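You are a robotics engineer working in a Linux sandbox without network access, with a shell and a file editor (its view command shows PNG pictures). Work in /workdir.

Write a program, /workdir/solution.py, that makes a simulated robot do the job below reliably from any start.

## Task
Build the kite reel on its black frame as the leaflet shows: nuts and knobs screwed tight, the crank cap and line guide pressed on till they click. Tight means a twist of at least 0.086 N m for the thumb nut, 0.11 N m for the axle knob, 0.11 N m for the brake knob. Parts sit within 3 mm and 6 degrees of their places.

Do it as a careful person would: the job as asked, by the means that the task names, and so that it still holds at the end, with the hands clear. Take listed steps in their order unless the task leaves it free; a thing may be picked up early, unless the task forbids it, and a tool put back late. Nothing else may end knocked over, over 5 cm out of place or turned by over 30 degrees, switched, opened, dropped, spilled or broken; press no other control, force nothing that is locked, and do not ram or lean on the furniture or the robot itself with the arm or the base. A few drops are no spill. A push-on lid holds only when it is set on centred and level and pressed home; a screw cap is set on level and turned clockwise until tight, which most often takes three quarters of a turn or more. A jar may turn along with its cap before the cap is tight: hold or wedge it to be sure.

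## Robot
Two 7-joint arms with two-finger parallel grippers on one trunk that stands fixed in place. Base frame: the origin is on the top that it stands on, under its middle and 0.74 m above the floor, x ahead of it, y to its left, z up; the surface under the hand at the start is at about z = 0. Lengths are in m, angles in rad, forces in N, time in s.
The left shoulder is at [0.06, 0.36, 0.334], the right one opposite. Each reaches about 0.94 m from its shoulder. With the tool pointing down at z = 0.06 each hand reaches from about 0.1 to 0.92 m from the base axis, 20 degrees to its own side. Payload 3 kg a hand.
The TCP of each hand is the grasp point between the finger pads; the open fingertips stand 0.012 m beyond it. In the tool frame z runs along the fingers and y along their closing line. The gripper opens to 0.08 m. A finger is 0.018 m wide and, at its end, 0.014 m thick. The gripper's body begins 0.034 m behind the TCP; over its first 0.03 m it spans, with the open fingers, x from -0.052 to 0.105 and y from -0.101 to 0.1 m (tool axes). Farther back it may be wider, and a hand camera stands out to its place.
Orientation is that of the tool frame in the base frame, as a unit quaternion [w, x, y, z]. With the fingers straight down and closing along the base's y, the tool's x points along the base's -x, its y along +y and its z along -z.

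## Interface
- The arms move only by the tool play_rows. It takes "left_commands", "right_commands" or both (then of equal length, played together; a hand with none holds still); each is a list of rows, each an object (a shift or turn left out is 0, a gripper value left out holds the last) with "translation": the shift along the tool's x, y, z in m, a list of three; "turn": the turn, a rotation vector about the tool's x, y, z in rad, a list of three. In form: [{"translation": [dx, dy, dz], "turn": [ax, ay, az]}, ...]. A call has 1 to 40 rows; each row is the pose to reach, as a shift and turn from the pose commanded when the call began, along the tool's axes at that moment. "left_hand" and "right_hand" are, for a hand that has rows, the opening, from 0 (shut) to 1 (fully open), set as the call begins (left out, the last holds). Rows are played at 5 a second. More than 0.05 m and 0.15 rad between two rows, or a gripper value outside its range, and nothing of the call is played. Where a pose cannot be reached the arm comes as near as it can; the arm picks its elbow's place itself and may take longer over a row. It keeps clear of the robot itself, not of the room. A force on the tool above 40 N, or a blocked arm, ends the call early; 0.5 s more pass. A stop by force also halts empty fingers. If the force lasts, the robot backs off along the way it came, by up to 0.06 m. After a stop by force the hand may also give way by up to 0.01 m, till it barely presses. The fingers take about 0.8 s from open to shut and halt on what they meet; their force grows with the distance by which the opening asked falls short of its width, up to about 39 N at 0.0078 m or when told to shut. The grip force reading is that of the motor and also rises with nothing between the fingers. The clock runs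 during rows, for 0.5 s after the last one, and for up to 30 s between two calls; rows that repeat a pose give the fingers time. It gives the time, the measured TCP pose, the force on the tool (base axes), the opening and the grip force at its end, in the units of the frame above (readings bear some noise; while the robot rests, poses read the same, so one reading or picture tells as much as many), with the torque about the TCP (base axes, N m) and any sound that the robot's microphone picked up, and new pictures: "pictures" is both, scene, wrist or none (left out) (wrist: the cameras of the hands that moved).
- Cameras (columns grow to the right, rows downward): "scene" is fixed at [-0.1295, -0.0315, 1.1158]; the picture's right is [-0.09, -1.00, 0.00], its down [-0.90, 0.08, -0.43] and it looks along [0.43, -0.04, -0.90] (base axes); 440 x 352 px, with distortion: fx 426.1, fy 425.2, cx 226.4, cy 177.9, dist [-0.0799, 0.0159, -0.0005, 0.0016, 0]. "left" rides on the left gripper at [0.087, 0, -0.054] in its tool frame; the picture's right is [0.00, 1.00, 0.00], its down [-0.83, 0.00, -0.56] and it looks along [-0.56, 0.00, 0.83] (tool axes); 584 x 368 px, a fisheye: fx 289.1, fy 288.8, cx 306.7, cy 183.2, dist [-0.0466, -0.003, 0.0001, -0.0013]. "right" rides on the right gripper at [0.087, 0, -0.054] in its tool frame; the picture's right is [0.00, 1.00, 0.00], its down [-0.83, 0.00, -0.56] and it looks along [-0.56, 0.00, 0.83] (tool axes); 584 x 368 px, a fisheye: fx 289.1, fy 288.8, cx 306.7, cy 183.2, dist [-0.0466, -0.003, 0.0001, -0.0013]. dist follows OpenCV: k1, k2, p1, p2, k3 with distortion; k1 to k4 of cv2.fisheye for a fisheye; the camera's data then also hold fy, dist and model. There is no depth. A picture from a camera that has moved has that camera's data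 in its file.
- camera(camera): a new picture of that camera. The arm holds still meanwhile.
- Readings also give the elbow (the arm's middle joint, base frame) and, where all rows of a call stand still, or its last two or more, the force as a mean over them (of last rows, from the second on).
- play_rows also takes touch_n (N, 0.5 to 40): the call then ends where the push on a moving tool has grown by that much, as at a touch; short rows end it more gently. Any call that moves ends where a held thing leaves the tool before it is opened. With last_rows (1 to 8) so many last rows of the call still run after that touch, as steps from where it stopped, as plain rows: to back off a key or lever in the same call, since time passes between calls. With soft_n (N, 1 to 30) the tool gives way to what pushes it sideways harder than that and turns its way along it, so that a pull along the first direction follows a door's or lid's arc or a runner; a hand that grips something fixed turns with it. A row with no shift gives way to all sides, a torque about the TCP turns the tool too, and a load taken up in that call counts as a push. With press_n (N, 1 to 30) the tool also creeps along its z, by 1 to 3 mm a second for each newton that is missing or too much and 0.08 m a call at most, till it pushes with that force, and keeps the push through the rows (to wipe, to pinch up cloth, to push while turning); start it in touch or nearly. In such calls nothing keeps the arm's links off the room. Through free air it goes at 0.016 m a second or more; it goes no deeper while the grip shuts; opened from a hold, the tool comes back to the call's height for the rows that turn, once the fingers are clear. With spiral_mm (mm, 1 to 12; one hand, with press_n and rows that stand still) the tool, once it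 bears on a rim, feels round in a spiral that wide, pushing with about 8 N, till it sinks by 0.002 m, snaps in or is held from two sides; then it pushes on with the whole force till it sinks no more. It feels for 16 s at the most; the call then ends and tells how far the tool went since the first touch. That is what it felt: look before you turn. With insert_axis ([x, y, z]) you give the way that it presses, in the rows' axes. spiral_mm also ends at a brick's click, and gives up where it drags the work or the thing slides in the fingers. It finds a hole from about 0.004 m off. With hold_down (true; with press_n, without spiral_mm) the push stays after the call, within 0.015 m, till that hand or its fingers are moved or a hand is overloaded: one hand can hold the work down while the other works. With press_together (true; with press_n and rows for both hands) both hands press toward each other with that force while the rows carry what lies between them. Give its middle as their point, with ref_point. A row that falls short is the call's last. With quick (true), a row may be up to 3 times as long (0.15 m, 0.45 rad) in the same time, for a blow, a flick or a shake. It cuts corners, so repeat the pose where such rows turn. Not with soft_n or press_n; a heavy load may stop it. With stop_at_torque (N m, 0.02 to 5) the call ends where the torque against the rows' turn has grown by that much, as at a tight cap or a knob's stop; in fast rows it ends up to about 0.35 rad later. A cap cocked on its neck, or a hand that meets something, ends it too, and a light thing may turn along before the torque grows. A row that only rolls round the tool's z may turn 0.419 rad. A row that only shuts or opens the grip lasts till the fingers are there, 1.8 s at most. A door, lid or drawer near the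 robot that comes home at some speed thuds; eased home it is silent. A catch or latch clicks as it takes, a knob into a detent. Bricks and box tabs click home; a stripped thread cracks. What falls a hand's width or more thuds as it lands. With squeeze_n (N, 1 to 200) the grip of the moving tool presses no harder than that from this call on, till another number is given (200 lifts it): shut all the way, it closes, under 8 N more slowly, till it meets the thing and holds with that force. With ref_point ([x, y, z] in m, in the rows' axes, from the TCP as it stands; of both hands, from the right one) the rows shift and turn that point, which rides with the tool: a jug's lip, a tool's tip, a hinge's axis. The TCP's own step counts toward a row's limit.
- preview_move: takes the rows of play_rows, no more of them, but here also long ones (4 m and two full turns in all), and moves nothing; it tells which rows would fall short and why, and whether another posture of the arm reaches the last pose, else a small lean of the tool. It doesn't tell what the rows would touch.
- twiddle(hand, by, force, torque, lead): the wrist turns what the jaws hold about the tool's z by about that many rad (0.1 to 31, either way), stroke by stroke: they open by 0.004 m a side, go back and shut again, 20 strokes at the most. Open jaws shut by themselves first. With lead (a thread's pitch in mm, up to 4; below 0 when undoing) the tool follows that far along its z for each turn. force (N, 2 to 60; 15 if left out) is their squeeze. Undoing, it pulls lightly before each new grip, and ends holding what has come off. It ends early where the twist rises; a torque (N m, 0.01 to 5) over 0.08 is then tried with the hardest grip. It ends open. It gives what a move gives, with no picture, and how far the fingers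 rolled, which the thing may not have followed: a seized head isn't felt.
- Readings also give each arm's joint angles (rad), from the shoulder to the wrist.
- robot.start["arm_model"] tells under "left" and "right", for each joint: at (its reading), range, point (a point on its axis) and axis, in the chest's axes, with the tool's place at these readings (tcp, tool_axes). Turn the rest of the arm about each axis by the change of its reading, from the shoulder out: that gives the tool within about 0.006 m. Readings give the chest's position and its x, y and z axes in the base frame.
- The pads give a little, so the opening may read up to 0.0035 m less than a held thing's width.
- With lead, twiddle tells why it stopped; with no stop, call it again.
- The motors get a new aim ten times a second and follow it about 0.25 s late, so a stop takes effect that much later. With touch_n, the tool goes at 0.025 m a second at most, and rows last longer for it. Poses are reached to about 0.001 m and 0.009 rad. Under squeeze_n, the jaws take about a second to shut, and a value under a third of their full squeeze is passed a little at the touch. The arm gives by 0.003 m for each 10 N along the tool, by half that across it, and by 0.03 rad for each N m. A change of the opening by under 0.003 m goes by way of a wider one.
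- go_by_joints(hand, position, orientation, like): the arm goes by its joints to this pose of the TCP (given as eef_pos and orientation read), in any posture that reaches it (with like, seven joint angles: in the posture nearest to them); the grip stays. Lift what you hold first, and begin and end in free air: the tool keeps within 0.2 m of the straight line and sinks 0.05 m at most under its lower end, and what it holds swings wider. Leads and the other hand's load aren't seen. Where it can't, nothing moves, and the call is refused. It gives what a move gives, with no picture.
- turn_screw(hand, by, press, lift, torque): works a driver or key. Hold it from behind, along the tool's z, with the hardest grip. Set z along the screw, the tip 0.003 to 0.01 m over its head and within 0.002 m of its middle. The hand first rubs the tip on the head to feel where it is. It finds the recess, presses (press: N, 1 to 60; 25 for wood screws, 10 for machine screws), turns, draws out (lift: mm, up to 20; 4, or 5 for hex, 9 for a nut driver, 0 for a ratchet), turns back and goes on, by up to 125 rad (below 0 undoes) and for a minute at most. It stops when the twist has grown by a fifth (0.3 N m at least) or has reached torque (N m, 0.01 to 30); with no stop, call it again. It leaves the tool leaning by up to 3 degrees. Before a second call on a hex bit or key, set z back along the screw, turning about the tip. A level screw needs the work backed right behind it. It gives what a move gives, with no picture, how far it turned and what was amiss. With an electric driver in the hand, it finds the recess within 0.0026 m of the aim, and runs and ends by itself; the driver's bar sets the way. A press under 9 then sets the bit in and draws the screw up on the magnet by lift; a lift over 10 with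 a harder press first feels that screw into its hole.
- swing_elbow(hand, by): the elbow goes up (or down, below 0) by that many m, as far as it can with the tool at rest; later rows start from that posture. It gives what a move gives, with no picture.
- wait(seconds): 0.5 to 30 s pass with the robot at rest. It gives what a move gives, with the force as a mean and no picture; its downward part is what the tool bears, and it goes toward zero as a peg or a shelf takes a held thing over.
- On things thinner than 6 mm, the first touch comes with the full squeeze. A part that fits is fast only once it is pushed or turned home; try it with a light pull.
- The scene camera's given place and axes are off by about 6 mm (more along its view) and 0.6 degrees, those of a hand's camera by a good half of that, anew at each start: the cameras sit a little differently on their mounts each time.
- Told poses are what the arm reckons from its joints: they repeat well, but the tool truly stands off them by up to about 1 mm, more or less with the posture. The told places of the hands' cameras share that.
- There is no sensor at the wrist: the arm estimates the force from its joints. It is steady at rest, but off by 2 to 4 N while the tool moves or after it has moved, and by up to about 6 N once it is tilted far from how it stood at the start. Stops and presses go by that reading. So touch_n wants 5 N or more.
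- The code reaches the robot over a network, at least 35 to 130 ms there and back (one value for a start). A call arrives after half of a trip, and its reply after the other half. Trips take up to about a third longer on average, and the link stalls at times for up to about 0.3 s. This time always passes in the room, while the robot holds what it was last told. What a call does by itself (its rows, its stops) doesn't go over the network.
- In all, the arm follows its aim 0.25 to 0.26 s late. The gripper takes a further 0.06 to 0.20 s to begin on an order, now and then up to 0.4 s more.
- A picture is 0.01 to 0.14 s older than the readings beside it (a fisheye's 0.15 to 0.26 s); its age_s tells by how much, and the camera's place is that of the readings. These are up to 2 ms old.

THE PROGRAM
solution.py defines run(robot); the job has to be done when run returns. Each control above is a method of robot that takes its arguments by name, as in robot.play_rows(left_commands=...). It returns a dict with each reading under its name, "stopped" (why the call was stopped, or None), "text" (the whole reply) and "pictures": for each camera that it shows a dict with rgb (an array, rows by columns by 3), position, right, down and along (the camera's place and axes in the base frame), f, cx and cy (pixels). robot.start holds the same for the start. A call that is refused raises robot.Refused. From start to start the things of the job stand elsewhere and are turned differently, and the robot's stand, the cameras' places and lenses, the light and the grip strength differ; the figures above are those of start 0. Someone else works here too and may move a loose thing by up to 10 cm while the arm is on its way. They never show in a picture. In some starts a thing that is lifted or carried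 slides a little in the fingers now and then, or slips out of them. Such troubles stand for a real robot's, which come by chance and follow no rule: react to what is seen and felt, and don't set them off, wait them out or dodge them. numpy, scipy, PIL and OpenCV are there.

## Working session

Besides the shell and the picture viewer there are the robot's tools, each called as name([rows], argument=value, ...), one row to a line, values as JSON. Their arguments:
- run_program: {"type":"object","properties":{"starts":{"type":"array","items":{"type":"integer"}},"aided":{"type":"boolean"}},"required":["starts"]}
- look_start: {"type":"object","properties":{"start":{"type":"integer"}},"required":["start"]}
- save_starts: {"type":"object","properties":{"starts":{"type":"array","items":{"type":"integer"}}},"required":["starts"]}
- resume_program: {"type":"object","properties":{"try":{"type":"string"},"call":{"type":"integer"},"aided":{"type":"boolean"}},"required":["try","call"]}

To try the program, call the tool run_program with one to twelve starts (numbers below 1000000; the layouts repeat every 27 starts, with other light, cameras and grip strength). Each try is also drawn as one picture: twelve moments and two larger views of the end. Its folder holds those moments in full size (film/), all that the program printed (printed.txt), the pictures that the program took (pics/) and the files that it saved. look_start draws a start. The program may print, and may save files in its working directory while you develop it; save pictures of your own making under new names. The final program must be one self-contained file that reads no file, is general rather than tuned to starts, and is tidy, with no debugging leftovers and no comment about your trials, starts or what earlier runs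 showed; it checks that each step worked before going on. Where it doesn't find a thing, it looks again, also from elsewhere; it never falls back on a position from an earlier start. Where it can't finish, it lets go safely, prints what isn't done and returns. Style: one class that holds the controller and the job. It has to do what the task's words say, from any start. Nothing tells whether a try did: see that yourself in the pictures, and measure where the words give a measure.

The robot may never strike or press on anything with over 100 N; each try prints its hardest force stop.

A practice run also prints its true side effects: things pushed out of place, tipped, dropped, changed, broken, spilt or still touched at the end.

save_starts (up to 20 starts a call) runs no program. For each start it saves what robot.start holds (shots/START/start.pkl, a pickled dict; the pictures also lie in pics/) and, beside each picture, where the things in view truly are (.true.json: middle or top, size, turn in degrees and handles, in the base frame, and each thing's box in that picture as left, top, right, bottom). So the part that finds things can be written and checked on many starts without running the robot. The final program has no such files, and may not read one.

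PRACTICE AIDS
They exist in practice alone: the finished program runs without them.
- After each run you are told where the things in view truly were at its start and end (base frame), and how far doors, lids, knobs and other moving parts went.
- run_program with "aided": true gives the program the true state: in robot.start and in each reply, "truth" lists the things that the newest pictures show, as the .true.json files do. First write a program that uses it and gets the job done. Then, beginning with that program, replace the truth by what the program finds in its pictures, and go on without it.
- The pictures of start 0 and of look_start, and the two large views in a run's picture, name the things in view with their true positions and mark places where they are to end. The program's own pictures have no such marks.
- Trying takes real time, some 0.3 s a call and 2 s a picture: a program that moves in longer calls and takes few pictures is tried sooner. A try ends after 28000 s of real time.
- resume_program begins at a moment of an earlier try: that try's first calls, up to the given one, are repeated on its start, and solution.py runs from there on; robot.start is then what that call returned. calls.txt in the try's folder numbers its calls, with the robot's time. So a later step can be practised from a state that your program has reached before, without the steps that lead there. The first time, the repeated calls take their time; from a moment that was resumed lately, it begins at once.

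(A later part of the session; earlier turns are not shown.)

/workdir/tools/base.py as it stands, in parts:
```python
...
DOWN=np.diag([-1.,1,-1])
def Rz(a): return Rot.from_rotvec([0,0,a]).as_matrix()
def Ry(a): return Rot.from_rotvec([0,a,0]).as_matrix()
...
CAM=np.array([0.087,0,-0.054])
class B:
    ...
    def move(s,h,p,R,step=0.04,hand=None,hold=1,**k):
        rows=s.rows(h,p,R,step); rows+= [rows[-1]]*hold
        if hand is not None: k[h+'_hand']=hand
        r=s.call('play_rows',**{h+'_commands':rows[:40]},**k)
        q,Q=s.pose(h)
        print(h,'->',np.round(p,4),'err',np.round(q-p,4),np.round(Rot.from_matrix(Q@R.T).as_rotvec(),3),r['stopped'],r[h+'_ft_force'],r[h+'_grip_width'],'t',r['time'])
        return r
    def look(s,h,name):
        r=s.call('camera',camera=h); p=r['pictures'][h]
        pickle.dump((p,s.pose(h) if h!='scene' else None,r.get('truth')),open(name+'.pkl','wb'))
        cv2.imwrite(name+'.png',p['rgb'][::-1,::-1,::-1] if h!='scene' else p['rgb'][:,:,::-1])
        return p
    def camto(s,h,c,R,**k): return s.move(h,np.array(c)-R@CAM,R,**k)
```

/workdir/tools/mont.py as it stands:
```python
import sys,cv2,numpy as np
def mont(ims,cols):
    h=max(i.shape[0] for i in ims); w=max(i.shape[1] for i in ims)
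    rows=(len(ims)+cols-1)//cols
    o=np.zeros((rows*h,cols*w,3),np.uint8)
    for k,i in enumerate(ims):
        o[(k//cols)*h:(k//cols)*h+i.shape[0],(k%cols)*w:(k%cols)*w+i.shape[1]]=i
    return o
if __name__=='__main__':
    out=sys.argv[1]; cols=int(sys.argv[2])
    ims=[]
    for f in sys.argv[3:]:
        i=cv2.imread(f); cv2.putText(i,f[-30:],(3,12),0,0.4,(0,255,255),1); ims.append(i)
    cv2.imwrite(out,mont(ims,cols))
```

run_program(starts=[0], aided=true)

```text
start 0: the program ran to its end; ended at 63 s after 57 calls; force stops 0; side effects: none; picture: runs/004_start0/film.png
truly, at the start (base frame, m): reel spacer middle [0.451, -0.102, 0.005], turned -179.0 degrees; studded flange middle [0.429, 0.158, 0.022], turned -86.0 degrees; line spool middle [0.254, 0.297, 0.013], turned -49.0 degrees; crank flange middle [0.42, -0.374, 0.023], turned 40.0 degrees; ball bearing middle [0.445, 0.366, 0.004], turned -153.0 degrees; ball bearing middle [0.497, -0.064, 0.004], turned 21.0 degrees; crank grip middle [0.244, -0.064, 0.017], turned -37.0 degrees; thumb nut middle [0.25, -0.182, 0.009], turned 112.0 degrees; thumb nut middle [0.408, -0.221, 0.009], turned -7.0 degrees; thumb nut middle [0.409, -0.514, 0.009], turned -22.0 degrees; axle knob middle [0.527, -0.573, 0.01], turned -166.0 degrees; brake knob middle [0.332, -0.597, 0.011], turned -93.0 degrees; crank cap middle [0.224, 0.156, 0.006], turned 74.0 degrees; line guide middle [0.228, -0.108, 0.02], turned 159.0 degrees; leaflet middle [0.646, -0.096, 0.133], turned -90.0 degrees; reel frame middle [0.335, -0.107, 0.048], turned -90.0 degrees
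truly, at the end (base frame, m): reel spacer middle [0.451, -0.102, 0.005], turned -179.0 degrees; studded flange middle [0.429, 0.158, 0.022], turned -86.0 degrees; line spool middle [0.254, 0.297, 0.013], turned -49.0 degrees; crank flange middle [0.42, -0.374, 0.023], turned 40.0 degrees; ball bearing middle [0.445, 0.366, 0.004], turned -153.0 degrees; ball bearing middle [0.497, -0.064, 0.004], turned 21.0 degrees; crank grip middle [0.244, -0.064, 0.017], turned -37.0 degrees; thumb nut middle [0.25, -0.182, 0.009], turned 112.0 degrees; thumb nut middle [0.408, -0.221, 0.009], turned -7.0 degrees; thumb nut middle [0.409, -0.514, 0.009], turned -22.0 degrees; axle knob middle [0.527, -0.573, 0.01], turned -166.0 degrees; crank cap middle [0.224, 0.156, 0.006], turned 74.0 degrees; line guide middle [0.228, -0.108, 0.02], turned 159.0 degrees; reel frame middle [0.335, -0.107, 0.048], turned -90.0 degrees; leaflet middle [0.646, -0.096, 0.133], turned -90.0 degrees
2.9] 0.0799 t 24.2
left -> [ 0.337 -0.17   0.106] err [-0.0006  0.0001  0.0003] [-0.002 -0.002  0.   ] None [-0.3, 0.4, 0.4] 0.0799 t 25.9
left -> [0.437 0.158 0.096] err [0.0005 0.0001 0.0004] [ 0.     0.006 -0.002] None [0.4, 1.0, 2.4] 0.0799 t 28.6
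left -> [0.277 0.297 0.096] err [ 0.0252 -0.0225 -0.0004] [0.006 0.002 0.008] None [-0.2, 0.8, 1.4] 0.0799 t 31.8
left -> [0.257 0.05  0.066] err [-0.0015  0.0003  0.0011] [ 0.    -0.008 -0.006] None [1.7, 0.8, 1.3] 0.0799 t 33.9
left -> [ 0.267 -0.1    0.066] err [ 0.0005 -0.0004  0.0009] [ 0.     0.006 -0.006] None [1.7, 0.6, 0.7] 0.0799 t 36.0
left -> [0.35 0.2  0.3 ] err [-0.0023  0.0013 -0.0016] [-0.006  0.004  0.002] None [0.7, -0.3, 0.0] 0.0799 t 38.9
right -> [ 0.4458 -0.4675  0.17  ] err [-0.0004 -0.0004  0.0001] [0. 0. 0.] None [-0.4, 0.0, 1.6] 0.0799 t 40.3
right -> [ 0.427 -0.374  0.17 ] err [ 0.0003 -0.0001  0.    ] [ 0.    -0.002  0.   ] None [0.7, -0.2, 0.0] 0.0799 t 41.7
right -> [ 0.427 -0.374  0.096] err [ 0.0004  0.0004 -0.0003] [0. 0. 0.] None [0.3, -0.4, 1.6] 0.0799 t 42.9
right -> [ 0.4274 -0.3736  0.17  ] err [-0.0002 -0.0002  0.0003] [ 0.    -0.002  0.   ] None [1.2, 0.2, -1.5] 0.0799 t 44.2
right -> [ 0.537 -0.57   0.17 ] err [ 0.     -0.0003 -0.0009] [0. 0. 0.] None [-0.6, -0.4, 0.0] 0.0799 t 46.2
right -> [ 0.537 -0.57   0.056] err [-0.0002  0.001   0.0006] [0.002 0.004 0.   ] None [-0.8, -0.5, 0.1] 0.0799 t 47.6
right -> [ 0.5368 -0.569   0.17  ] err [-0.0005 -0.0006  0.    ] [ 0.    -0.002 -0.002] None [-0.7, 0.5, 0.2] 0.0799 t 49.1
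right -> [ 0.357 -0.59   0.17 ] err [-0.0001  0.     -0.0001] [ 0.    -0.002 -0.002] None [1.5, -0.7, 0.2] 0.0799 t 50.9
right -> [ 0.357 -0.59   0.056] err [ 0.     -0.0002 -0.0003] [ 0.     0.    -0.002] None [0.8, -0.3, 1.2] 0.0799 t 52.3
right -> [ 0.357  -0.5902  0.17  ] err [ 0.0002 -0.0005  0.0005] [0.    0.    0.006] None [-0.2, -0.9, -0.2] 0.0799 t 53.8
right -> [ 0.437 -0.51   0.17 ] err [0.0006 0.0009 0.    ] [-0.002  0.002  0.004] None [0.3, -0.4, -0.1] 0.0799 t 55.2
right -> [ 0.437 -0.51   0.056] err [-0.0006 -0.0001 -0.0003] [-0.002  0.002 -0.006] None [-0.1, -1.2, 1.9] 0.0799 t 56.6
right -> [ 0.4364 -0.5101  0.17  ] err [ 0.     -0.0002  0.0001] [-0.002  0.    -0.006] None [0.4, -1.0, -0.5] 0.0799 t 58.1
right -> [ 0.477 -0.08   0.17 ] err [-0.0033  0.0004  0.0017] [0.002 0.002 0.01 ] None [-0.1, -1.2, -0.6] 0.0799 t 61.1
right -> [ 0.477 -0.08   0.066] err [0.0006 0.     0.0002] [0.004 0.    0.   ] None [0.5, -0.1, 0.5] 0.0799 t 62.5
```

```bash
cd /workdir; ls runs/004_start0 runs/004_start0/*/ | head -80; head -50 runs/004_start0/printed.txt; head -5 runs/004_start0/calls.txt | cut -c1-300
```

```text
runs/004_start0:
calls.txt
film
film.png
leaf_0.13_-0.096.pkl
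leaf_0.13_-0.096.png
leaf_0.13_-0.23.pkl
leaf_0.13_-0.23.png
leaf_0.13_0.04.pkl
leaf_0.13_0.04.png
leaf_0.19_-0.096.pkl
leaf_0.19_-0.096.png
leaf_0.19_-0.23.pkl
leaf_0.19_-0.23.png
leaf_0.19_0.04.pkl
leaf_0.19_0.04.png
leaf_0.25_-0.096.pkl
leaf_0.25_-0.096.png
leaf_0.25_-0.23.pkl
leaf_0.25_-0.23.png
leaf_0.25_0.04.pkl
leaf_0.25_0.04.png
leaf_all.pkl
leaf_all.png
part0.pkl
part0.png
part1.pkl
part1.png
part2.pkl
part2.png
part3.pkl
part3.png
part4.pkl
part4.png
part5.pkl
part5.png
part6.pkl
part6.png
partr0.pkl
partr0.png
partr1.pkl
partr1.png
partr2.pkl
partr2.png
partr3.pkl
partr3.png
partr4.pkl
partr4.png
pics
printed.txt
solution.py

runs/004_start0/film/:
00_0s.png
01_5s.png
02_12s.png
03_19s.png
04_24s.png
05_32s.png
06_39s.png
07_44s.png
08_51s.png
09_57s.png
10_63s.png
11_63s.png

runs/004_start0/pics/:
000_left.json
000_left.png
000_right.json
000_right.png
000_scene.json
000_scene.png
003_left.json
003_left.png
006_left.json
006_left.png
008_left.json
008_left.png
010_left.json
dict_keys(['stopped', 'text', 'time', 'left_eef_pos', 'left_orientation', 'left_ft_force', 'left_ft_torque', 'left_grip_width', 'left_finger_force', 'left_joint angles', 'left_elbow', 'right_eef_pos', 'right_orientation', 'right_ft_force', 'right_ft_torque', 'right_grip_width', 'right_finger_force', 'right_joint angles', 'right_elbow', 'chest position', 'chest axes', 'truth', 'pictures', 'arm_model'])
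left -> [ 0.42 -0.05  0.34] err [-0.0003  0.0003  0.0001] [ 0.    -0.002  0.   ] None [3.0, 1.3, 2.3] 0.0799 t 1.6
left -> [ 0.4615 -0.096   0.2862] err [-0.0001 -0.0009  0.0001] [0.001 0.007 0.004] None [-0.1, 0.7, 0.8] 0.0799 t 3.2
left -> [0.6015 0.04   0.2362] err [0.0011 0.0002 0.    ] [ 0.001 -0.001 -0.004] None [0.1, 0.2, 0.2] 0.0799 t 5.3
left -> [ 0.6015 -0.096   0.2362] err [-0.0004 -0.0004  0.0006] [ 0.003 -0.001 -0.003] None [0.5, 2.0, 1.4] 0.0799 t 7.0
left -> [ 0.6015 -0.23    0.2362] err [0.0003 0.0002 0.0008] [ 0.001 -0.003  0.006] None [0.8, 0.7, 0.9] 0.0799 t 8.8
left -> [ 0.5665 -0.23    0.1762] err [ 0.0004 -0.0005  0.    ] [-0.009 -0.001 -0.004] None [0.7, -0.4, 0.4] 0.0799 t 10.1
left -> [ 0.5665 -0.096   0.1762] err [-0.0003  0.0003  0.0002] [0.004 0.001 0.001] None [0.3, 0.1, 1.1] 0.0799 t 11.8
left -> [0.5665 0.04   0.1762] err [-0.0003  0.0002 -0.0001] [ 0.002 -0.003  0.   ] None [1.0, -0.9, 2.1] 0.0799 t 13.5
left -> [0.5365 0.04   0.1162] err [-0.0007  0.0003  0.0002] [0.002 0.005 0.   ] None [2.1, 0.0, 1.7] 0.0799 t 14.8
left -> [ 0.5365 -0.096   0.1162] err [ 0.0002 -0.0012  0.0006] [ 0.002 -0.001  0.   ] None [1.5, 2.0, 1.6] 0.0799 t 16.6
left -> [ 0.5365 -0.23    0.1162] err [-0.0005 -0.0002  0.0006] [-0.006  0.001  0.001] None [0.8, 2.9, 1.6] 0.0799 t 18.5
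time: 18.5
left_eef_pos: [0.536, -0.2302, 0.1168]
left_orientation: [0.208, -0.001, 0.978, -0.003]
left_ft_force: [0.8, 2.9, 1.6]
left_ft_torque: [-0.23, 0.23, -0.38]
left_grip_width: 0.0799
left_finger_force: 0.0
left_joint angles: [0.913, 0.812, 0.023, 1.489, -0.583, 0.661, 1.363]
left_elbow: [0.233, 0.1329, 0.492]
right_eef_pos: [0.4458, -0.4675, 0.2792]
right_orientation: [0.001, 0.0, 1.0, 0.0]
right_ft_force: [0.6, -0.9, 0.7]
right_ft_torque: [0.17, -0.03, -0.1]
right_grip_width: 0.0799
right_finger_force: 0.0
right_joint angles: [-0.293, -0.38, 0.023, 2.616, 0.01, 0.906, -0.281]
right_elbow: [0.0218, -0.3471, 0.658]
left joints allow a turn about the tool's z of: [5.236, -1.396]
chest position: [-0.0001, 0.0, 0.3339]
chest axes: [[1.0, -0.0001, 0.0], [0.0001, 1.0, 0.0], [0.0, 0.0, 1.0]]
left -> [ 0.4 -0.1  0.3] err [0.0008 0.0006 0.    ] [ 0.    -0.004  0.   ] None [0.4, 0.7, 0.7] 0.0799 t 20.8
left -> [ 0.307 -0.107  0.166] err [-0.0008  0.0009  0.    ] [0.002 0.004 0.   ] None [0.9, 0.5, 1.2] 0.0799 t 22.6
left -> [ 0.337 -0.03   0.106] err [ 0.0008 -0.0005 -0.0001] [ 0.    -0.004 -0.002] None [1.9, -0.6, 2.9] 0.0799 t 24.2
left -> [ 0.337 -0.17   0.106] err [-0.0006  0.0001  0.0003] [-0.002 -0.002  0.   ] None [-0.3, 0.4, 0.4] 0.0799 t 25.9
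left -> [0.437 0.158 0.096] err [0.0005 0.0001 0.0004] [ 0.     0.006 -0.002] None [0.4, 1.0, 2.4] 0.0799 t 28.6
left -> [0.277 0.297 0.096] err [ 0.0252 -0.0225 -0.0004] [0.006 0.002 0.008] None [-0.2, 0.8, 1.4] 0.0799 t 31.8
left -> [0.257 0.05  0.066] err [-0.0015  0.0003  0.0011] [ 0.    -0.008 -0.006] None [1.7, 0.8, 1.3] 0.0799 t 33.9
left -> [ 0.267 -0.1    0.066] err [ 0.0005 -0.0004  0.0009] [ 0.     0.006 -0.006] None [1.7, 0.6, 0.7] 0.0799 t 36.0
left -> [0.35 0.2  0.3 ] err [-0.0023  0.0013 -0.0016] [-0.006  0.004  0.002] None [0.7, -0.3, 0.0] 0.0799 t 38.9
right -> [ 0.4458 -0.4675  0.17  ] err [-0.0004 -0.0004  0.0001] [0. 0. 0.] None [-0.4, 0.0, 1.6] 0.0799 t 40.3
right -> [ 0.427 -0.374  0.17 ] err [ 0.0003 -0.0001  0.    ] [ 0.    -0.002  0.   ] None [0.7, -0.2, 0.0] 0.0799 t 41.7
right -> [ 0.427 -0.374  0.096] err [ 0.0004  0.0004 -0.0003] [0. 0. 0.] None [0.3, -0.4, 1.6] 0.0799 t 42.9
right -> [ 0.4274 -0.3736  0.17  ] err [-0.0002 -0.0002  0.0003] [ 0.    -0.002  0.   ] None [1.2, 0.2, -1.5] 0.0799 t 44.2
right -> [ 0.537 -0.57   0.17 ] err [ 0.     -0.0003 -0.0009] [0. 0. 0.] None [-0.6, -0.4, 0.0] 0.0799 t 46.2
right -> [ 0.537 -0.57   0.056] err [-0.0002  0.001   0.0006] [0.002 0.004 0.   ] None [-0.8, -0.5, 0.1] 0.0799 t 47.6
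right -> [ 0.5368 -0.569   0.17  ] err [-0.0005 -0.0006  0.    ] [ 0.    -0.002 -0.002] None [-0.7, 0.5, 0.2] 0.0799 t 49.1
right -> [ 0.357 -0.59   0.17 ] err [-0.0001  0.     -0.0001] [ 0.    -0.002 -0.002] None [1.5, -0.7, 0.2] 0.0799 t 50.9
right -> [ 0.357 -0.59   0.056] err [ 0.     -0.0002 -0.0003] [ 0.     0.    -0.002] None [0.8, -0.3, 1.2] 0.0799 t 52.3
1 1.6 s play_rows
2 3.2 s play_rows
3 3.3 s camera
4 5.3 s play_rows
5 5.4 s camera
```

```bash
cd /workdir/runs/004_start0; python3 ../../tools/mont.py ../../view/m.png 3 leaf_0.25_0.04.png leaf_0.25_-0.096.png leaf_0.25_-0.23.png leaf_0.19_0.04.png leaf_0.19_-0.096.png leaf_0.19_-0.23.png leaf_0.13_0.04.png leaf_0.13_-0.096.png leaf_0.13_-0.23.png
```

```text
(no output)
```

View /workdir/view/m.png

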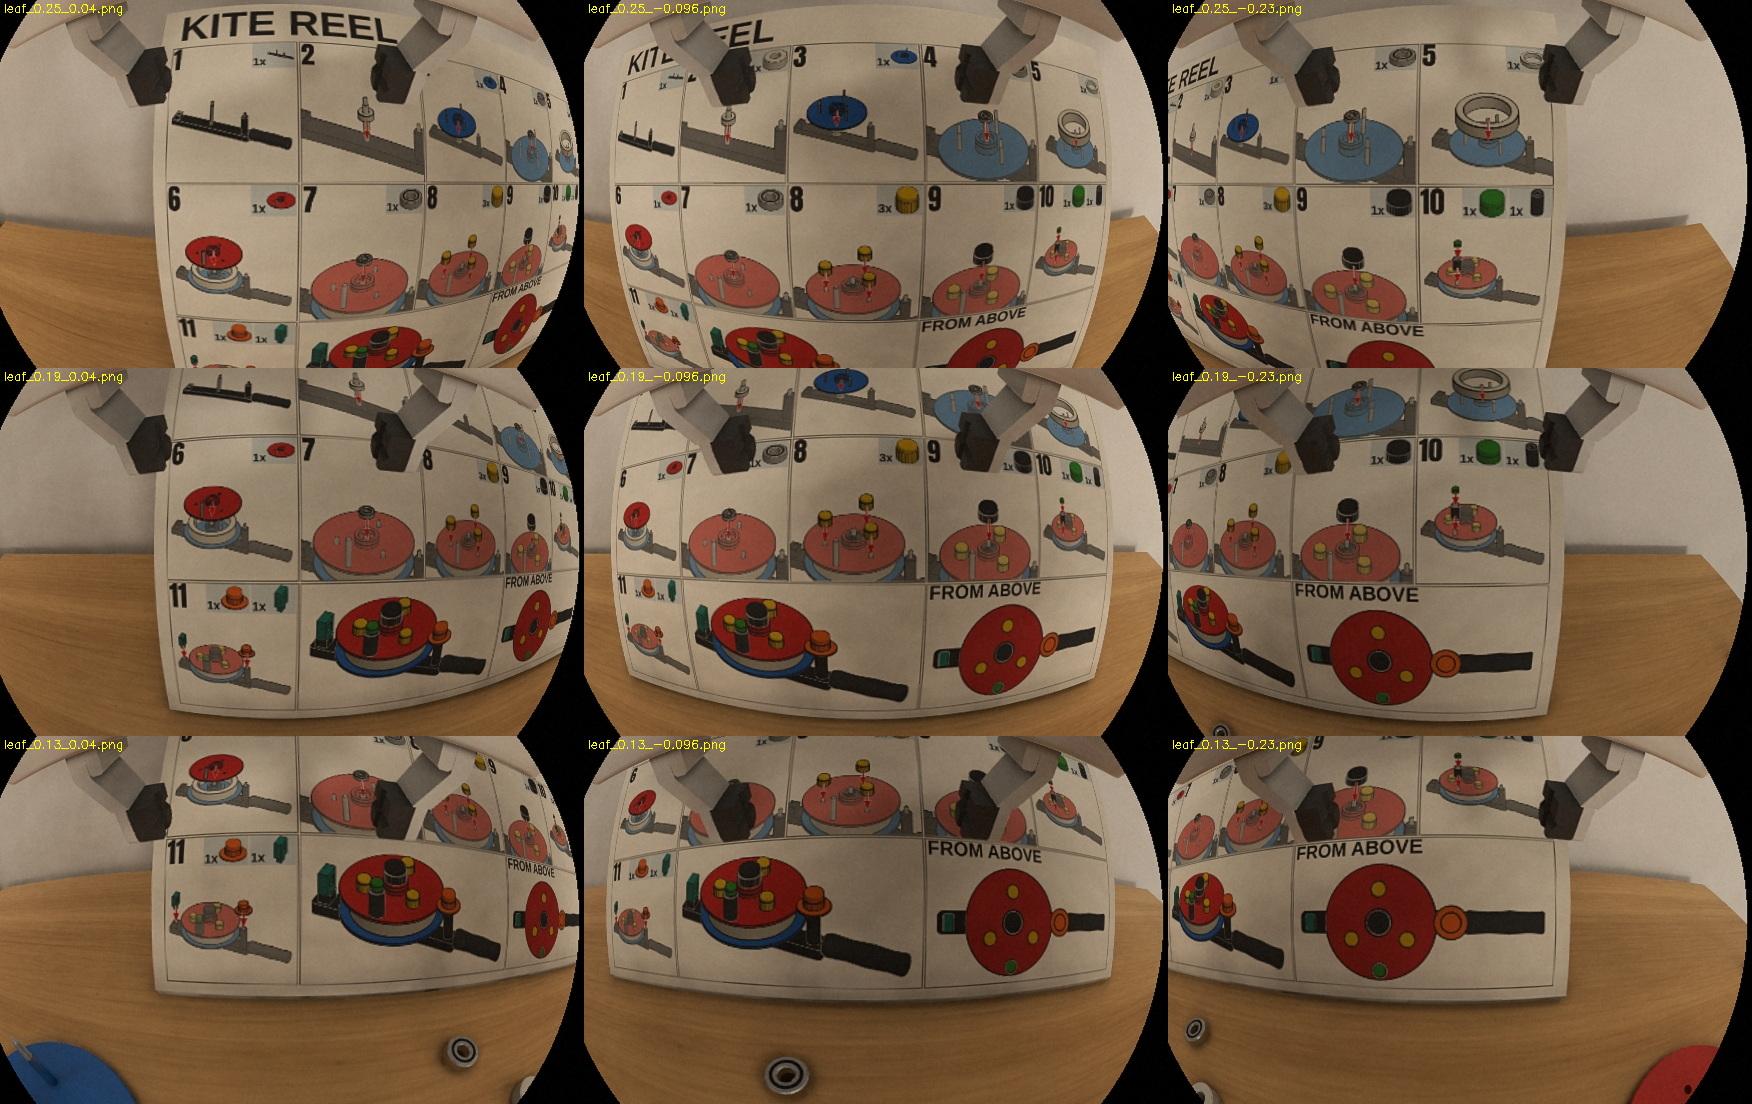

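```bash
cd /workdir/runs/004_start0; python3 ../../tools/mont.py ../../view/m.png 3 part?.png partr?.png
```

```text
(no output)
```

View /workdir/view/m.png

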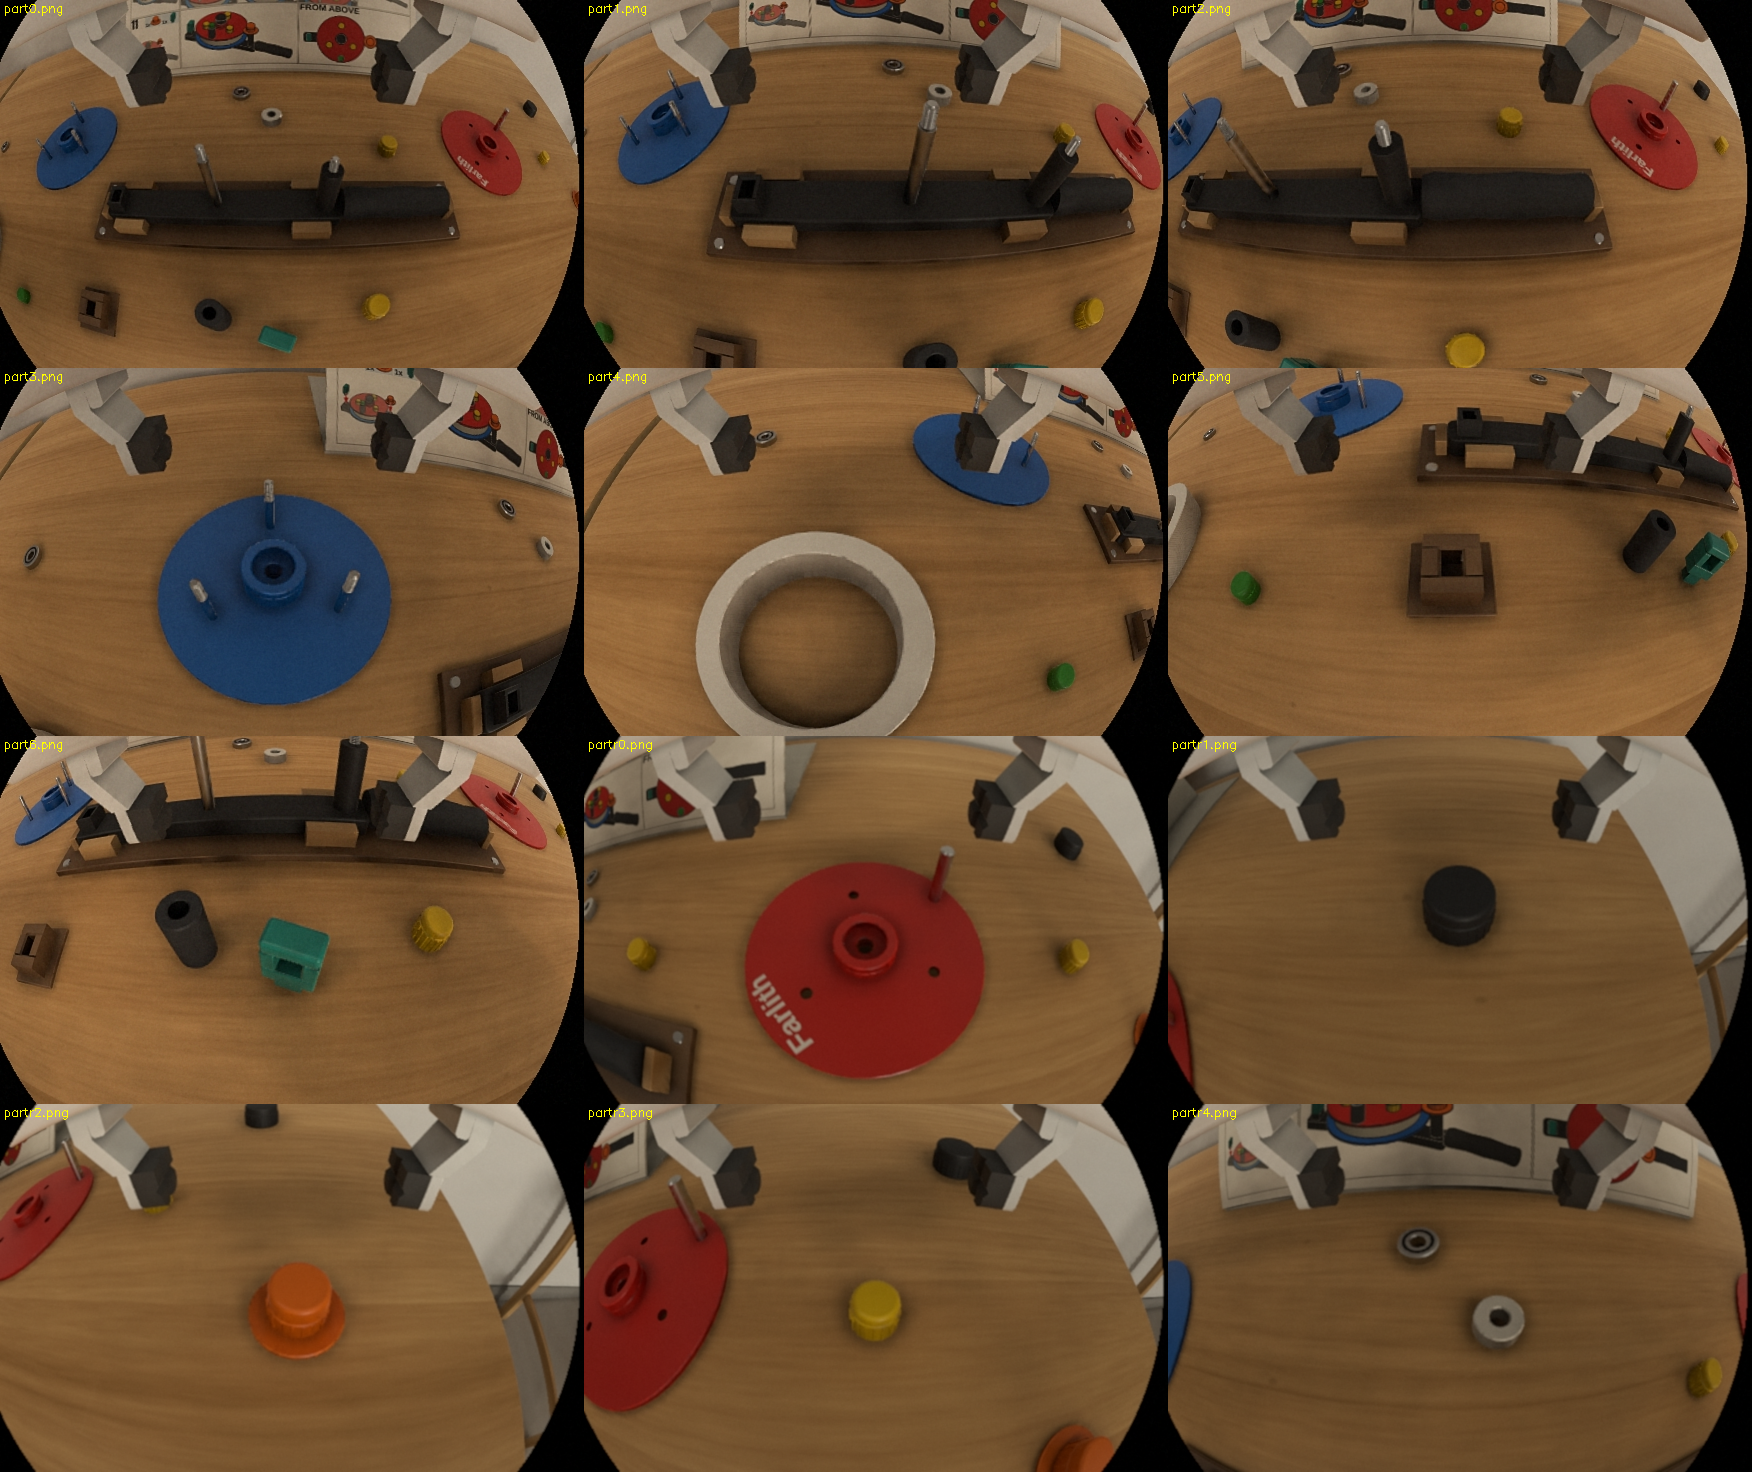

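View /workdir/runs/004_start0/film.png

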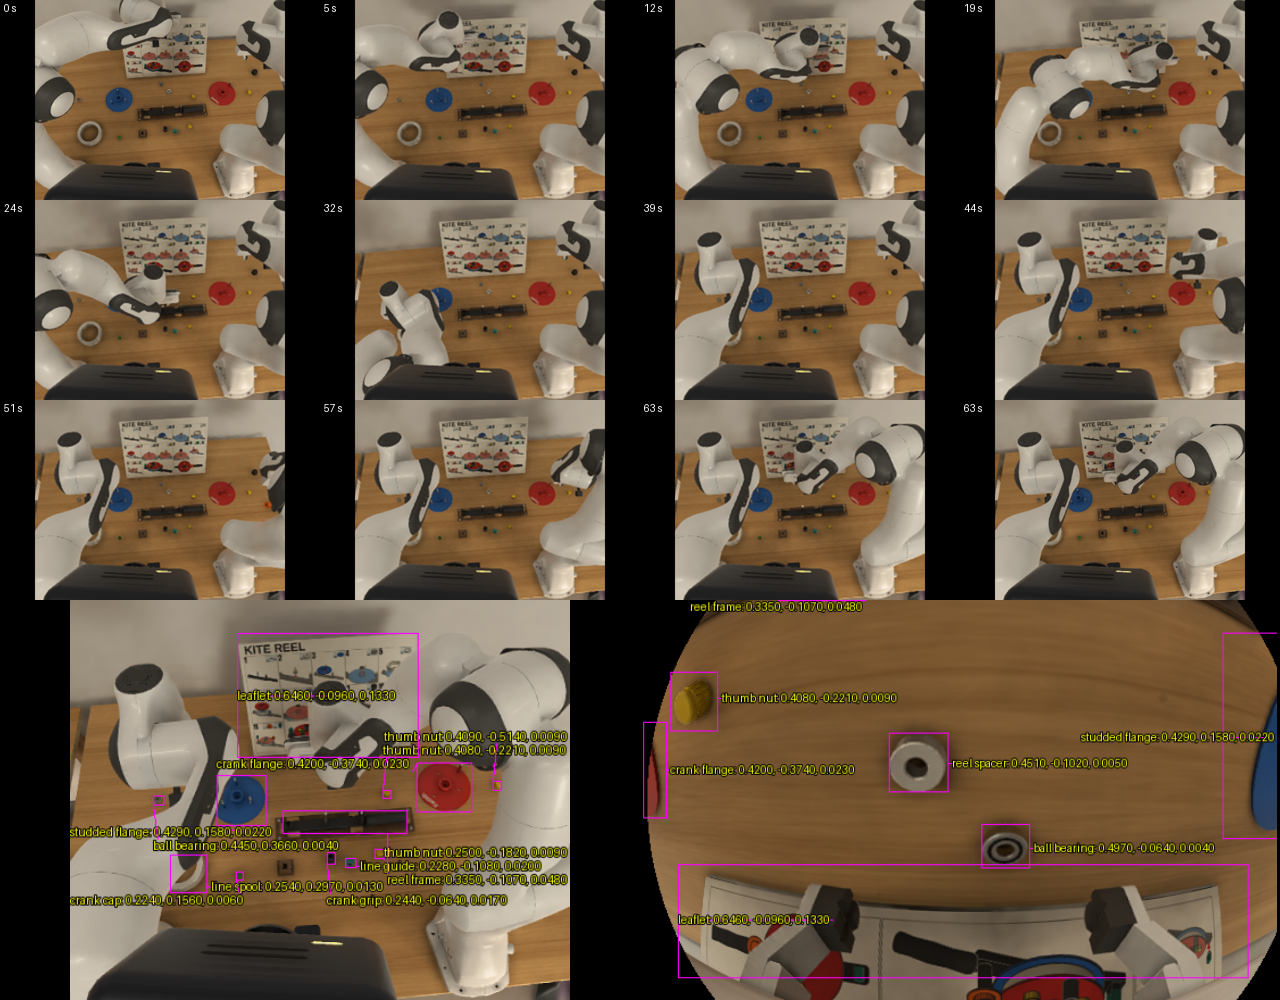

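```bash
cd /workdir; cat > tools/cam.py <<'E'
import numpy as np, cv2, pickle, json
from scipy.spatial.transform import Rotation as Rot
class Cam:
    def __init__(s,p):
        s.pos=np.array(p['position'],float); M=np.array([p['right'],p['down'],p['along']],float).T
        u,_,v=np.linalg.svd(M); s.R=u@v
        s.f=np.array([p['f'],p['fy']]); s.c=np.array([p['cx'],p['cy']]); s.k=np.array(p['dist']); s.rgb=p.get('rgb')
    def proj(s,P):
        q=(np.asarray(P,float)-s.pos)@s.R
        r=np.hypot(q[...,0],q[...,1])+1e-12; t=np.arctan2(r,q[...,2]); t2=t*t
        d=t*(1+t2*(s.k[0]+t2*(s.k[1]+t2*(s.k[2]+t2*s.k[3]))))
        return q[...,:2]*(d/r)[...,None]*s.f+s.c
    def ray(s,uv):
        m=(np.asarray(uv,float)-s.c)/s.f; d=np.linalg.norm(m,axis=-1)+1e-12; t=d.copy()
        for _ in range(12):
            t2=t*t; t=d/(1+t2*(s.k[0]+t2*(s.k[1]+t2*(s.k[2]+t2*s.k[3]))))
        q=np.concatenate([m*(np.sin(t)/d)[...,None],np.cos(t)[...,None]],-1)
        return q@s.R.T
    def plane(s,uv,z):
        r=s.ray(uv); return s.pos+r*((z-s.pos[2])/r[...,2])[...,None]
    def ortho(s,c,half,res,z):
        g=np.arange(-half,half,res)+res/2
        X,Y=np.meshgrid(c[0]-g,c[1]-g,indexing='ij')
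        uv=s.proj(np.stack([X,Y,np.full_like(X,z)],-1)).astype(np.float32)
        return cv2.remap(s.rgb,uv[...,0],uv[...,1],cv2.INTER_CUBIC)
def load(f):
    p,pose,truth=pickle.load(open(f,'rb')); c=Cam(p); c.pose=pose; c.truth=truth; return c
def tri(cams,uvs):
    A=np.zeros((3,3)); b=np.zeros(3)
    for c,u in zip(cams,uvs):
        r=c.ray(u); M=np.eye(3)-np.outer(r,r); A+=M; b+=M@c.pos
    P=np.linalg.solve(A,b); return P,[np.round(c.proj(P)-u,1) for c,u in zip(cams,uvs)]
E
python3 - <<'E'
import sys; sys.path.insert(0,'tools')
from cam import *
d='runs/004_start0/'
c=[load(d+f'part{i}.pkl') for i in range(7)]
F=lambda x,y:np.array([583-x,367-y])
print('axle',tri(c[:3],[F(200,147),F(932-584,104),F(1224-1168,122)]))
print('brake',tri(c[:3],[F(336,159),F(1076-584,141),F(1382-1168,124)]))
print('socket',tri([c[0],c[1],c[2],c[5]],[F(118,195),F(747-584,187),F(1194-1168,185),F(1468-1168,414-368)]))
print('screws',tri([c[0],c[1],c[5]],[F(102,231),F(719-584,243),F(1432-1168,467-368)]),tri([c[0],c[2]],[F(451,231),F(1600-1168,238)]))
print('stand',tri([c[0],c[5],c[6]],[F(91,308),F(1452-1168,560-368),F(27,943-736)]))
print(c[0].pose, c[0].truth[:2])
E
```

```text
axle (array([ 0.3367446 , -0.05871661,  0.08872665]), [array([0.3, 0.3]), array([-0.3, -2. ]), array([-0.1,  1.1])])
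brake (array([ 0.3352976 , -0.14449918,  0.07771818]), [array([ 1.1, -0.1]), array([-0.6,  1.3]), array([-1.1, -1.5])])
socket (array([0.33861183, 0.03347366, 0.02908127]), [array([0.1, 1.4]), array([-2.5, -0. ]), array([2.1, 0.9]), array([ 0. , -3.3])])
screws (array([0.31095494, 0.05673438, 0.00737514]), [array([0.5, 0.4]), array([-0.8, -0.4]), array([-0. , -0.3])]) (array([ 0.31350876, -0.27427857,  0.00130203]), [array([0.1, 0.7]), array([-0.2, -1. ])])
stand (array([0.23558412, 0.04576201, 0.01645185]), [array([1. , 0.6]), array([-1.1, -1.1]), array([-0.6, -0.2])])
(array([ 0.3062, -0.1061,  0.166 ]), array([[-9.99992e-01,  3.99998e-06, -3.99998e-03],
       [-3.99998e-06,  9.99998e-01,  1.99999e-03],
       [ 3.99998e-03,  1.99999e-03, -9.99990e-01]])) [{'name': 'reel spacer', 'centre': [0.451, -0.102, 0.005], 'size': [0.022, 0.022, 0.01], 'yaw': -179.0, 'tilt': 0, 'foot_top_z': [0.0, 0.01]}, {'name': 'studded flange', 'centre': [0.429, 0.158, 0.022], 'size': [0.14, 0.14, 0.044], 'yaw': -86.0, 'tilt': 0, 'foot_top_z': [0.0, 0.044]}]
```

```bash
cd /workdir; python3 - <<'E'
import sys; sys.path.insert(0,'tools')
from truth import *
import cv2
col={'reel spacer':(200,200,200),'studded flange':(255,0,0),'line spool':(150,150,150),'crank flange':(0,0,255),'ball bearing':(120,0,120),'crank grip':(0,0,0),'thumb nut':(0,200,220),'axle knob':(60,60,60),'brake knob':(0,120,255),'crank cap':(0,180,0),'line guide':(160,160,0)}
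S=1000
im=np.full((850,1700,3),255,np.uint8)
P=lambda x,y:(int(850-y*S),int(750-x*S))
for y in (-.36,.36):
    for r in (0.1,0.26,0.3): cv2.circle(im,P(.06,y),int(r*S),(200,200,200),1)
for g in np.arange(-.8,.81,.1): cv2.line(im,P(-.1,g),P(.8,g),(235,235,235)); cv2.line(im,P(g,-.85),P(g,.85),(235,235,235)); cv2.putText(im,f'{g:.1f}',P(-0.08,g),0,.4,(0,0,0));cv2.putText(im,f'{g:.1f}',P(g,.84),0,.4,(0,0,0))
gaps=[]
for l in range(27):
    T=[]
    for i in (l,l+27):
        if i<40:
            for t in truth(i):
                if not any(u['name']==t['name'] and np.linalg.norm(np.subtract(u['centre'],t['centre']))<.004 for u in T): T.append(t)
    for t in T:
        if t['name'] in col:
            big=t['size'][0]>.1
            cv2.circle(im,P(*t['centre'][:2]),int(t['size'][0]*S/2),col[t['name']],1 if big else -1)
            cv2.putText(im,str(l),P(t['centre'][0],t['centre'][1]-0.008*(not big)),0,.35,col[t['name']] if big else (0,0,0))
            for u in T:
                if u is not t and u['name'] in col: gaps.append((np.linalg.norm(np.subtract(u['centre'],t['centre'])[:2])-u['size'][0]/2-t['size'][0]/2,l,t['name'],u['name']))
    print(l,len(T),end='; ')
print(sorted(gaps)[:20:2])
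cv2.imwrite('view/m.png',im)
E
```

```text
0 16; 1 15; 2 16; 3 16; 4 16; 5 16; 6 16; 7 15; 8 16; 9 16; 10 15; 11 16; 12 16; 13 16; 14 14; 15 15; 16 16; 17 12; 18 15; 19 15; 20 15; 21 16; 22 15; 23 16; 24 16; 25 16; 26 16; [(np.float64(0.02246627377926526), 13, 'axle knob', 'crank flange'), (np.float64(0.022999999999999982), 6, 'ball bearing', 'crank cap'), (np.float64(0.02372135954999579), 14, 'crank grip', 'ball bearing'), (np.float64(0.023880278987817857), 17, 'ball bearing', 'ball bearing'), (np.float64(0.025102154142399892), 14, 'thumb nut', 'thumb nut'), (np.float64(0.025824939287601857), 12, 'thumb nut', 'ball bearing'), (np.float64(0.02604648650006181), 25, 'reel spacer', 'line guide'), (np.float64(0.02633218389437827), 18, 'ball bearing', 'ball bearing'), (np.float64(0.026345009313209596), 13, 'ball bearing', 'axle knob'), (np.float64(0.02660700654285464), 12, 'line guide', 'thumb nut')]
```

View /workdir/view/m.png

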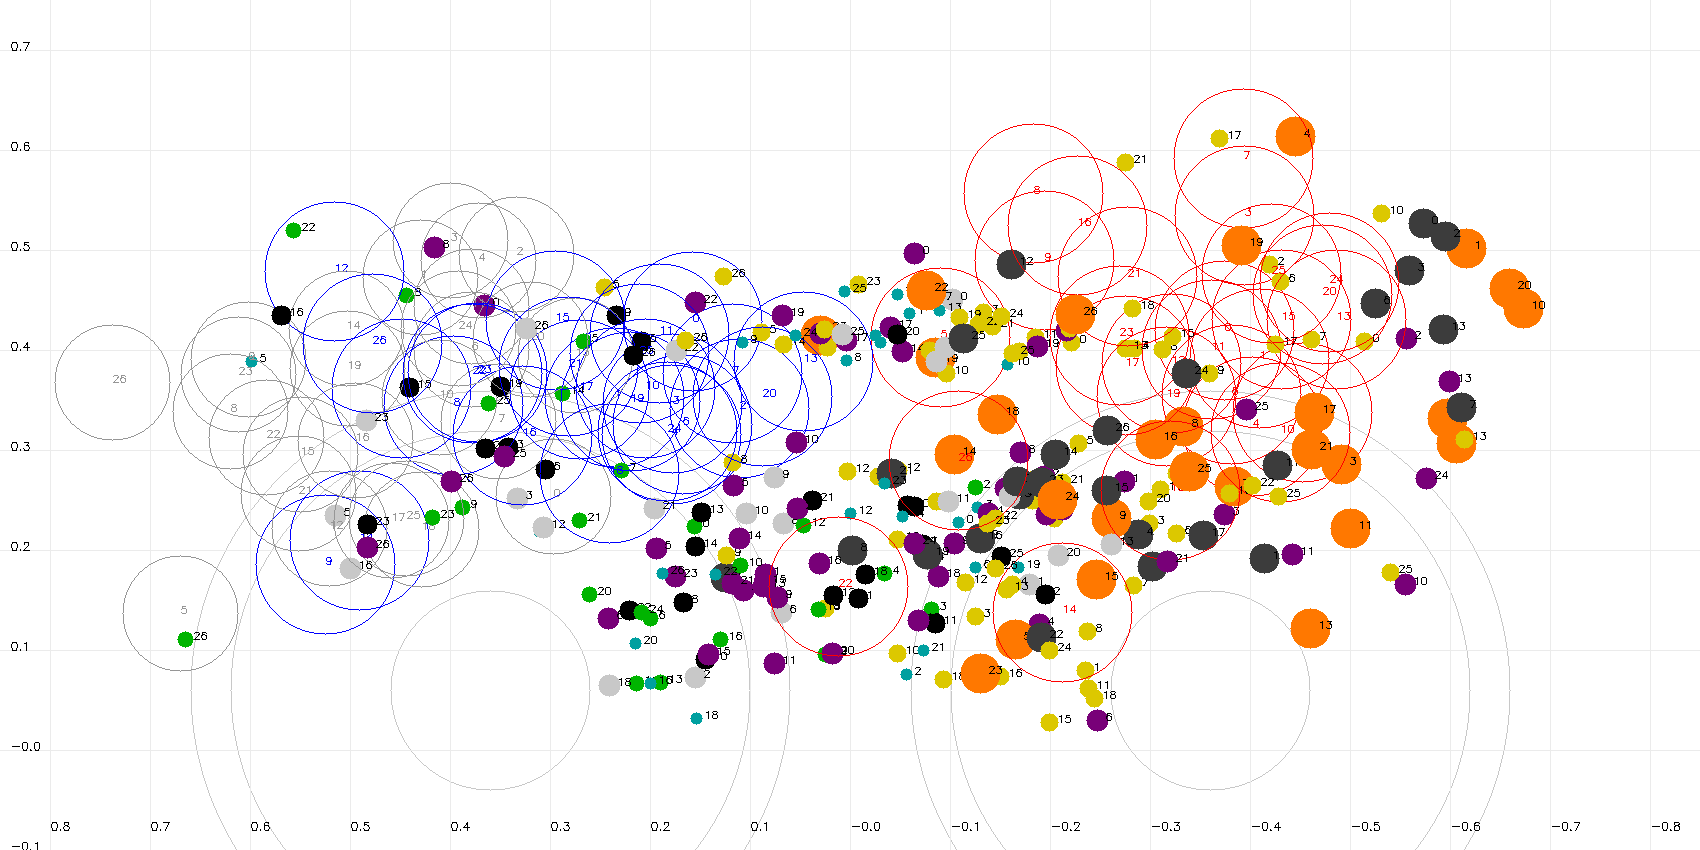

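```bash
cd /workdir; cat tools/base.py > solution.py; cat >> solution.py <<'E'
def run(robot):
    b=B(robot); h='left'
    def view(h,name,P,dist,elev,yaw,off=0.15):
        # camera at dist from P, seen at elevation elev
        d=np.array([np.cos(elev)*np.cos(yaw),np.cos(elev)*np.sin(yaw),-np.sin(elev)])
        pitch=(np.pi/2-elev)-0.597+off
        R=Rz(yaw)@Ry(-pitch)@DOWN
        c=np.array(P)-dist*d; p=c-R@CAM
        q,Q=b.pose(h)
        b.move(h,[q[0],q[1],max(q[2],.17)],Q,hold=0); b.move(h,[p[0],p[1],max(p[2],.17)],R,hold=0); b.move(h,p,R); b.look(h,name)
    b.move(h,[0.42,-0.05,0.34],DOWN)
    view(h,'axle',[0.335,-0.06,0.06],0.10,0.45,0,0.2)
    view(h,'brake',[0.335,-0.145,0.055],0.09,0.45,0,0.2)
    view(h,'socket',[0.335,0.032,0.025],0.08,1.0,0,0.1)
    view(h,'socket2',[0.335,0.032,0.025],0.085,0.5,0,0.25)
    view(h,'blue',[0.429,0.158,0.02],0.14,0.5,0,0.15)
    view(h,'blue2',[0.429,0.158,0.02],0.10,1.2,0,0.0)
    view(h,'bearing',[0.445,0.366,0.004],0.075,0.9,0,0.2)
    view(h,'guide',[0.228,-0.108,0.02],0.08,0.6,-0.35,0.25)
    view(h,'cap',[0.224,0.156,0.006],0.08,0.8,-0.9,0.25)
    b.move(h,[0.3,0.1,0.2],DOWN)
    b.move(h,[0.40,0.0,0.2],DOWN)
    h='right'
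    view(h,'red',[0.42,-0.374,0.02],0.14,0.55,0.8,0.15)
    view(h,'red2',[0.42,-0.374,0.02],0.10,1.2,0,0.0)
    b.move(h,[0.4,-0.4,0.25],DOWN)
    R=Rz(np.pi/2)@Ry(-0.9)@DOWN
    b.camto(h,[0.37,-0.27,0.25],R); b.look(h,'hand1')
    b.move('left',[0.40,0.0,0.2],Rz(np.pi/2)@DOWN);b.look(h,'hand2')
    b.move('left',[0.40,0.0,0.2],DOWN);b.move('left',[0.40,0.0,0.2],Rz(-np.pi/2)@DOWN,hand=0.25);b.look(h,'hand3')
    b.move('left',[0.40,0.0,0.2],DOWN)
    b.move(h,[0.4,-0.4,0.25],DOWN)
    for hh,p in (('right',[0.12,-0.46,0.015]),('right',[0.166,-0.555,0.013]),('left',[0.03,-0.247,0.013]),('right',[0.222,-0.5,0.013]),('left',[0.032,0.154,0.03]),('right',[0.032,0.154,0.03])):
        for yaw in (0,1.57,-1.57,3.1):
            p0,R0=b.pose(hh); R=Rz(yaw)@DOWN
            w=Rot.from_matrix(R0.T@R).as_rotvec().tolist()
            r=robot.preview_move(**{hh+'_commands':[{'translation':(R0.T@([p[0],p[1],.2]-p0)).tolist(),'turn':w},{'translation':(R0.T@(p-p0)).tolist(),'turn':w}]})
            print(hh,p,yaw,r)
E
```

```text
(no output)
```

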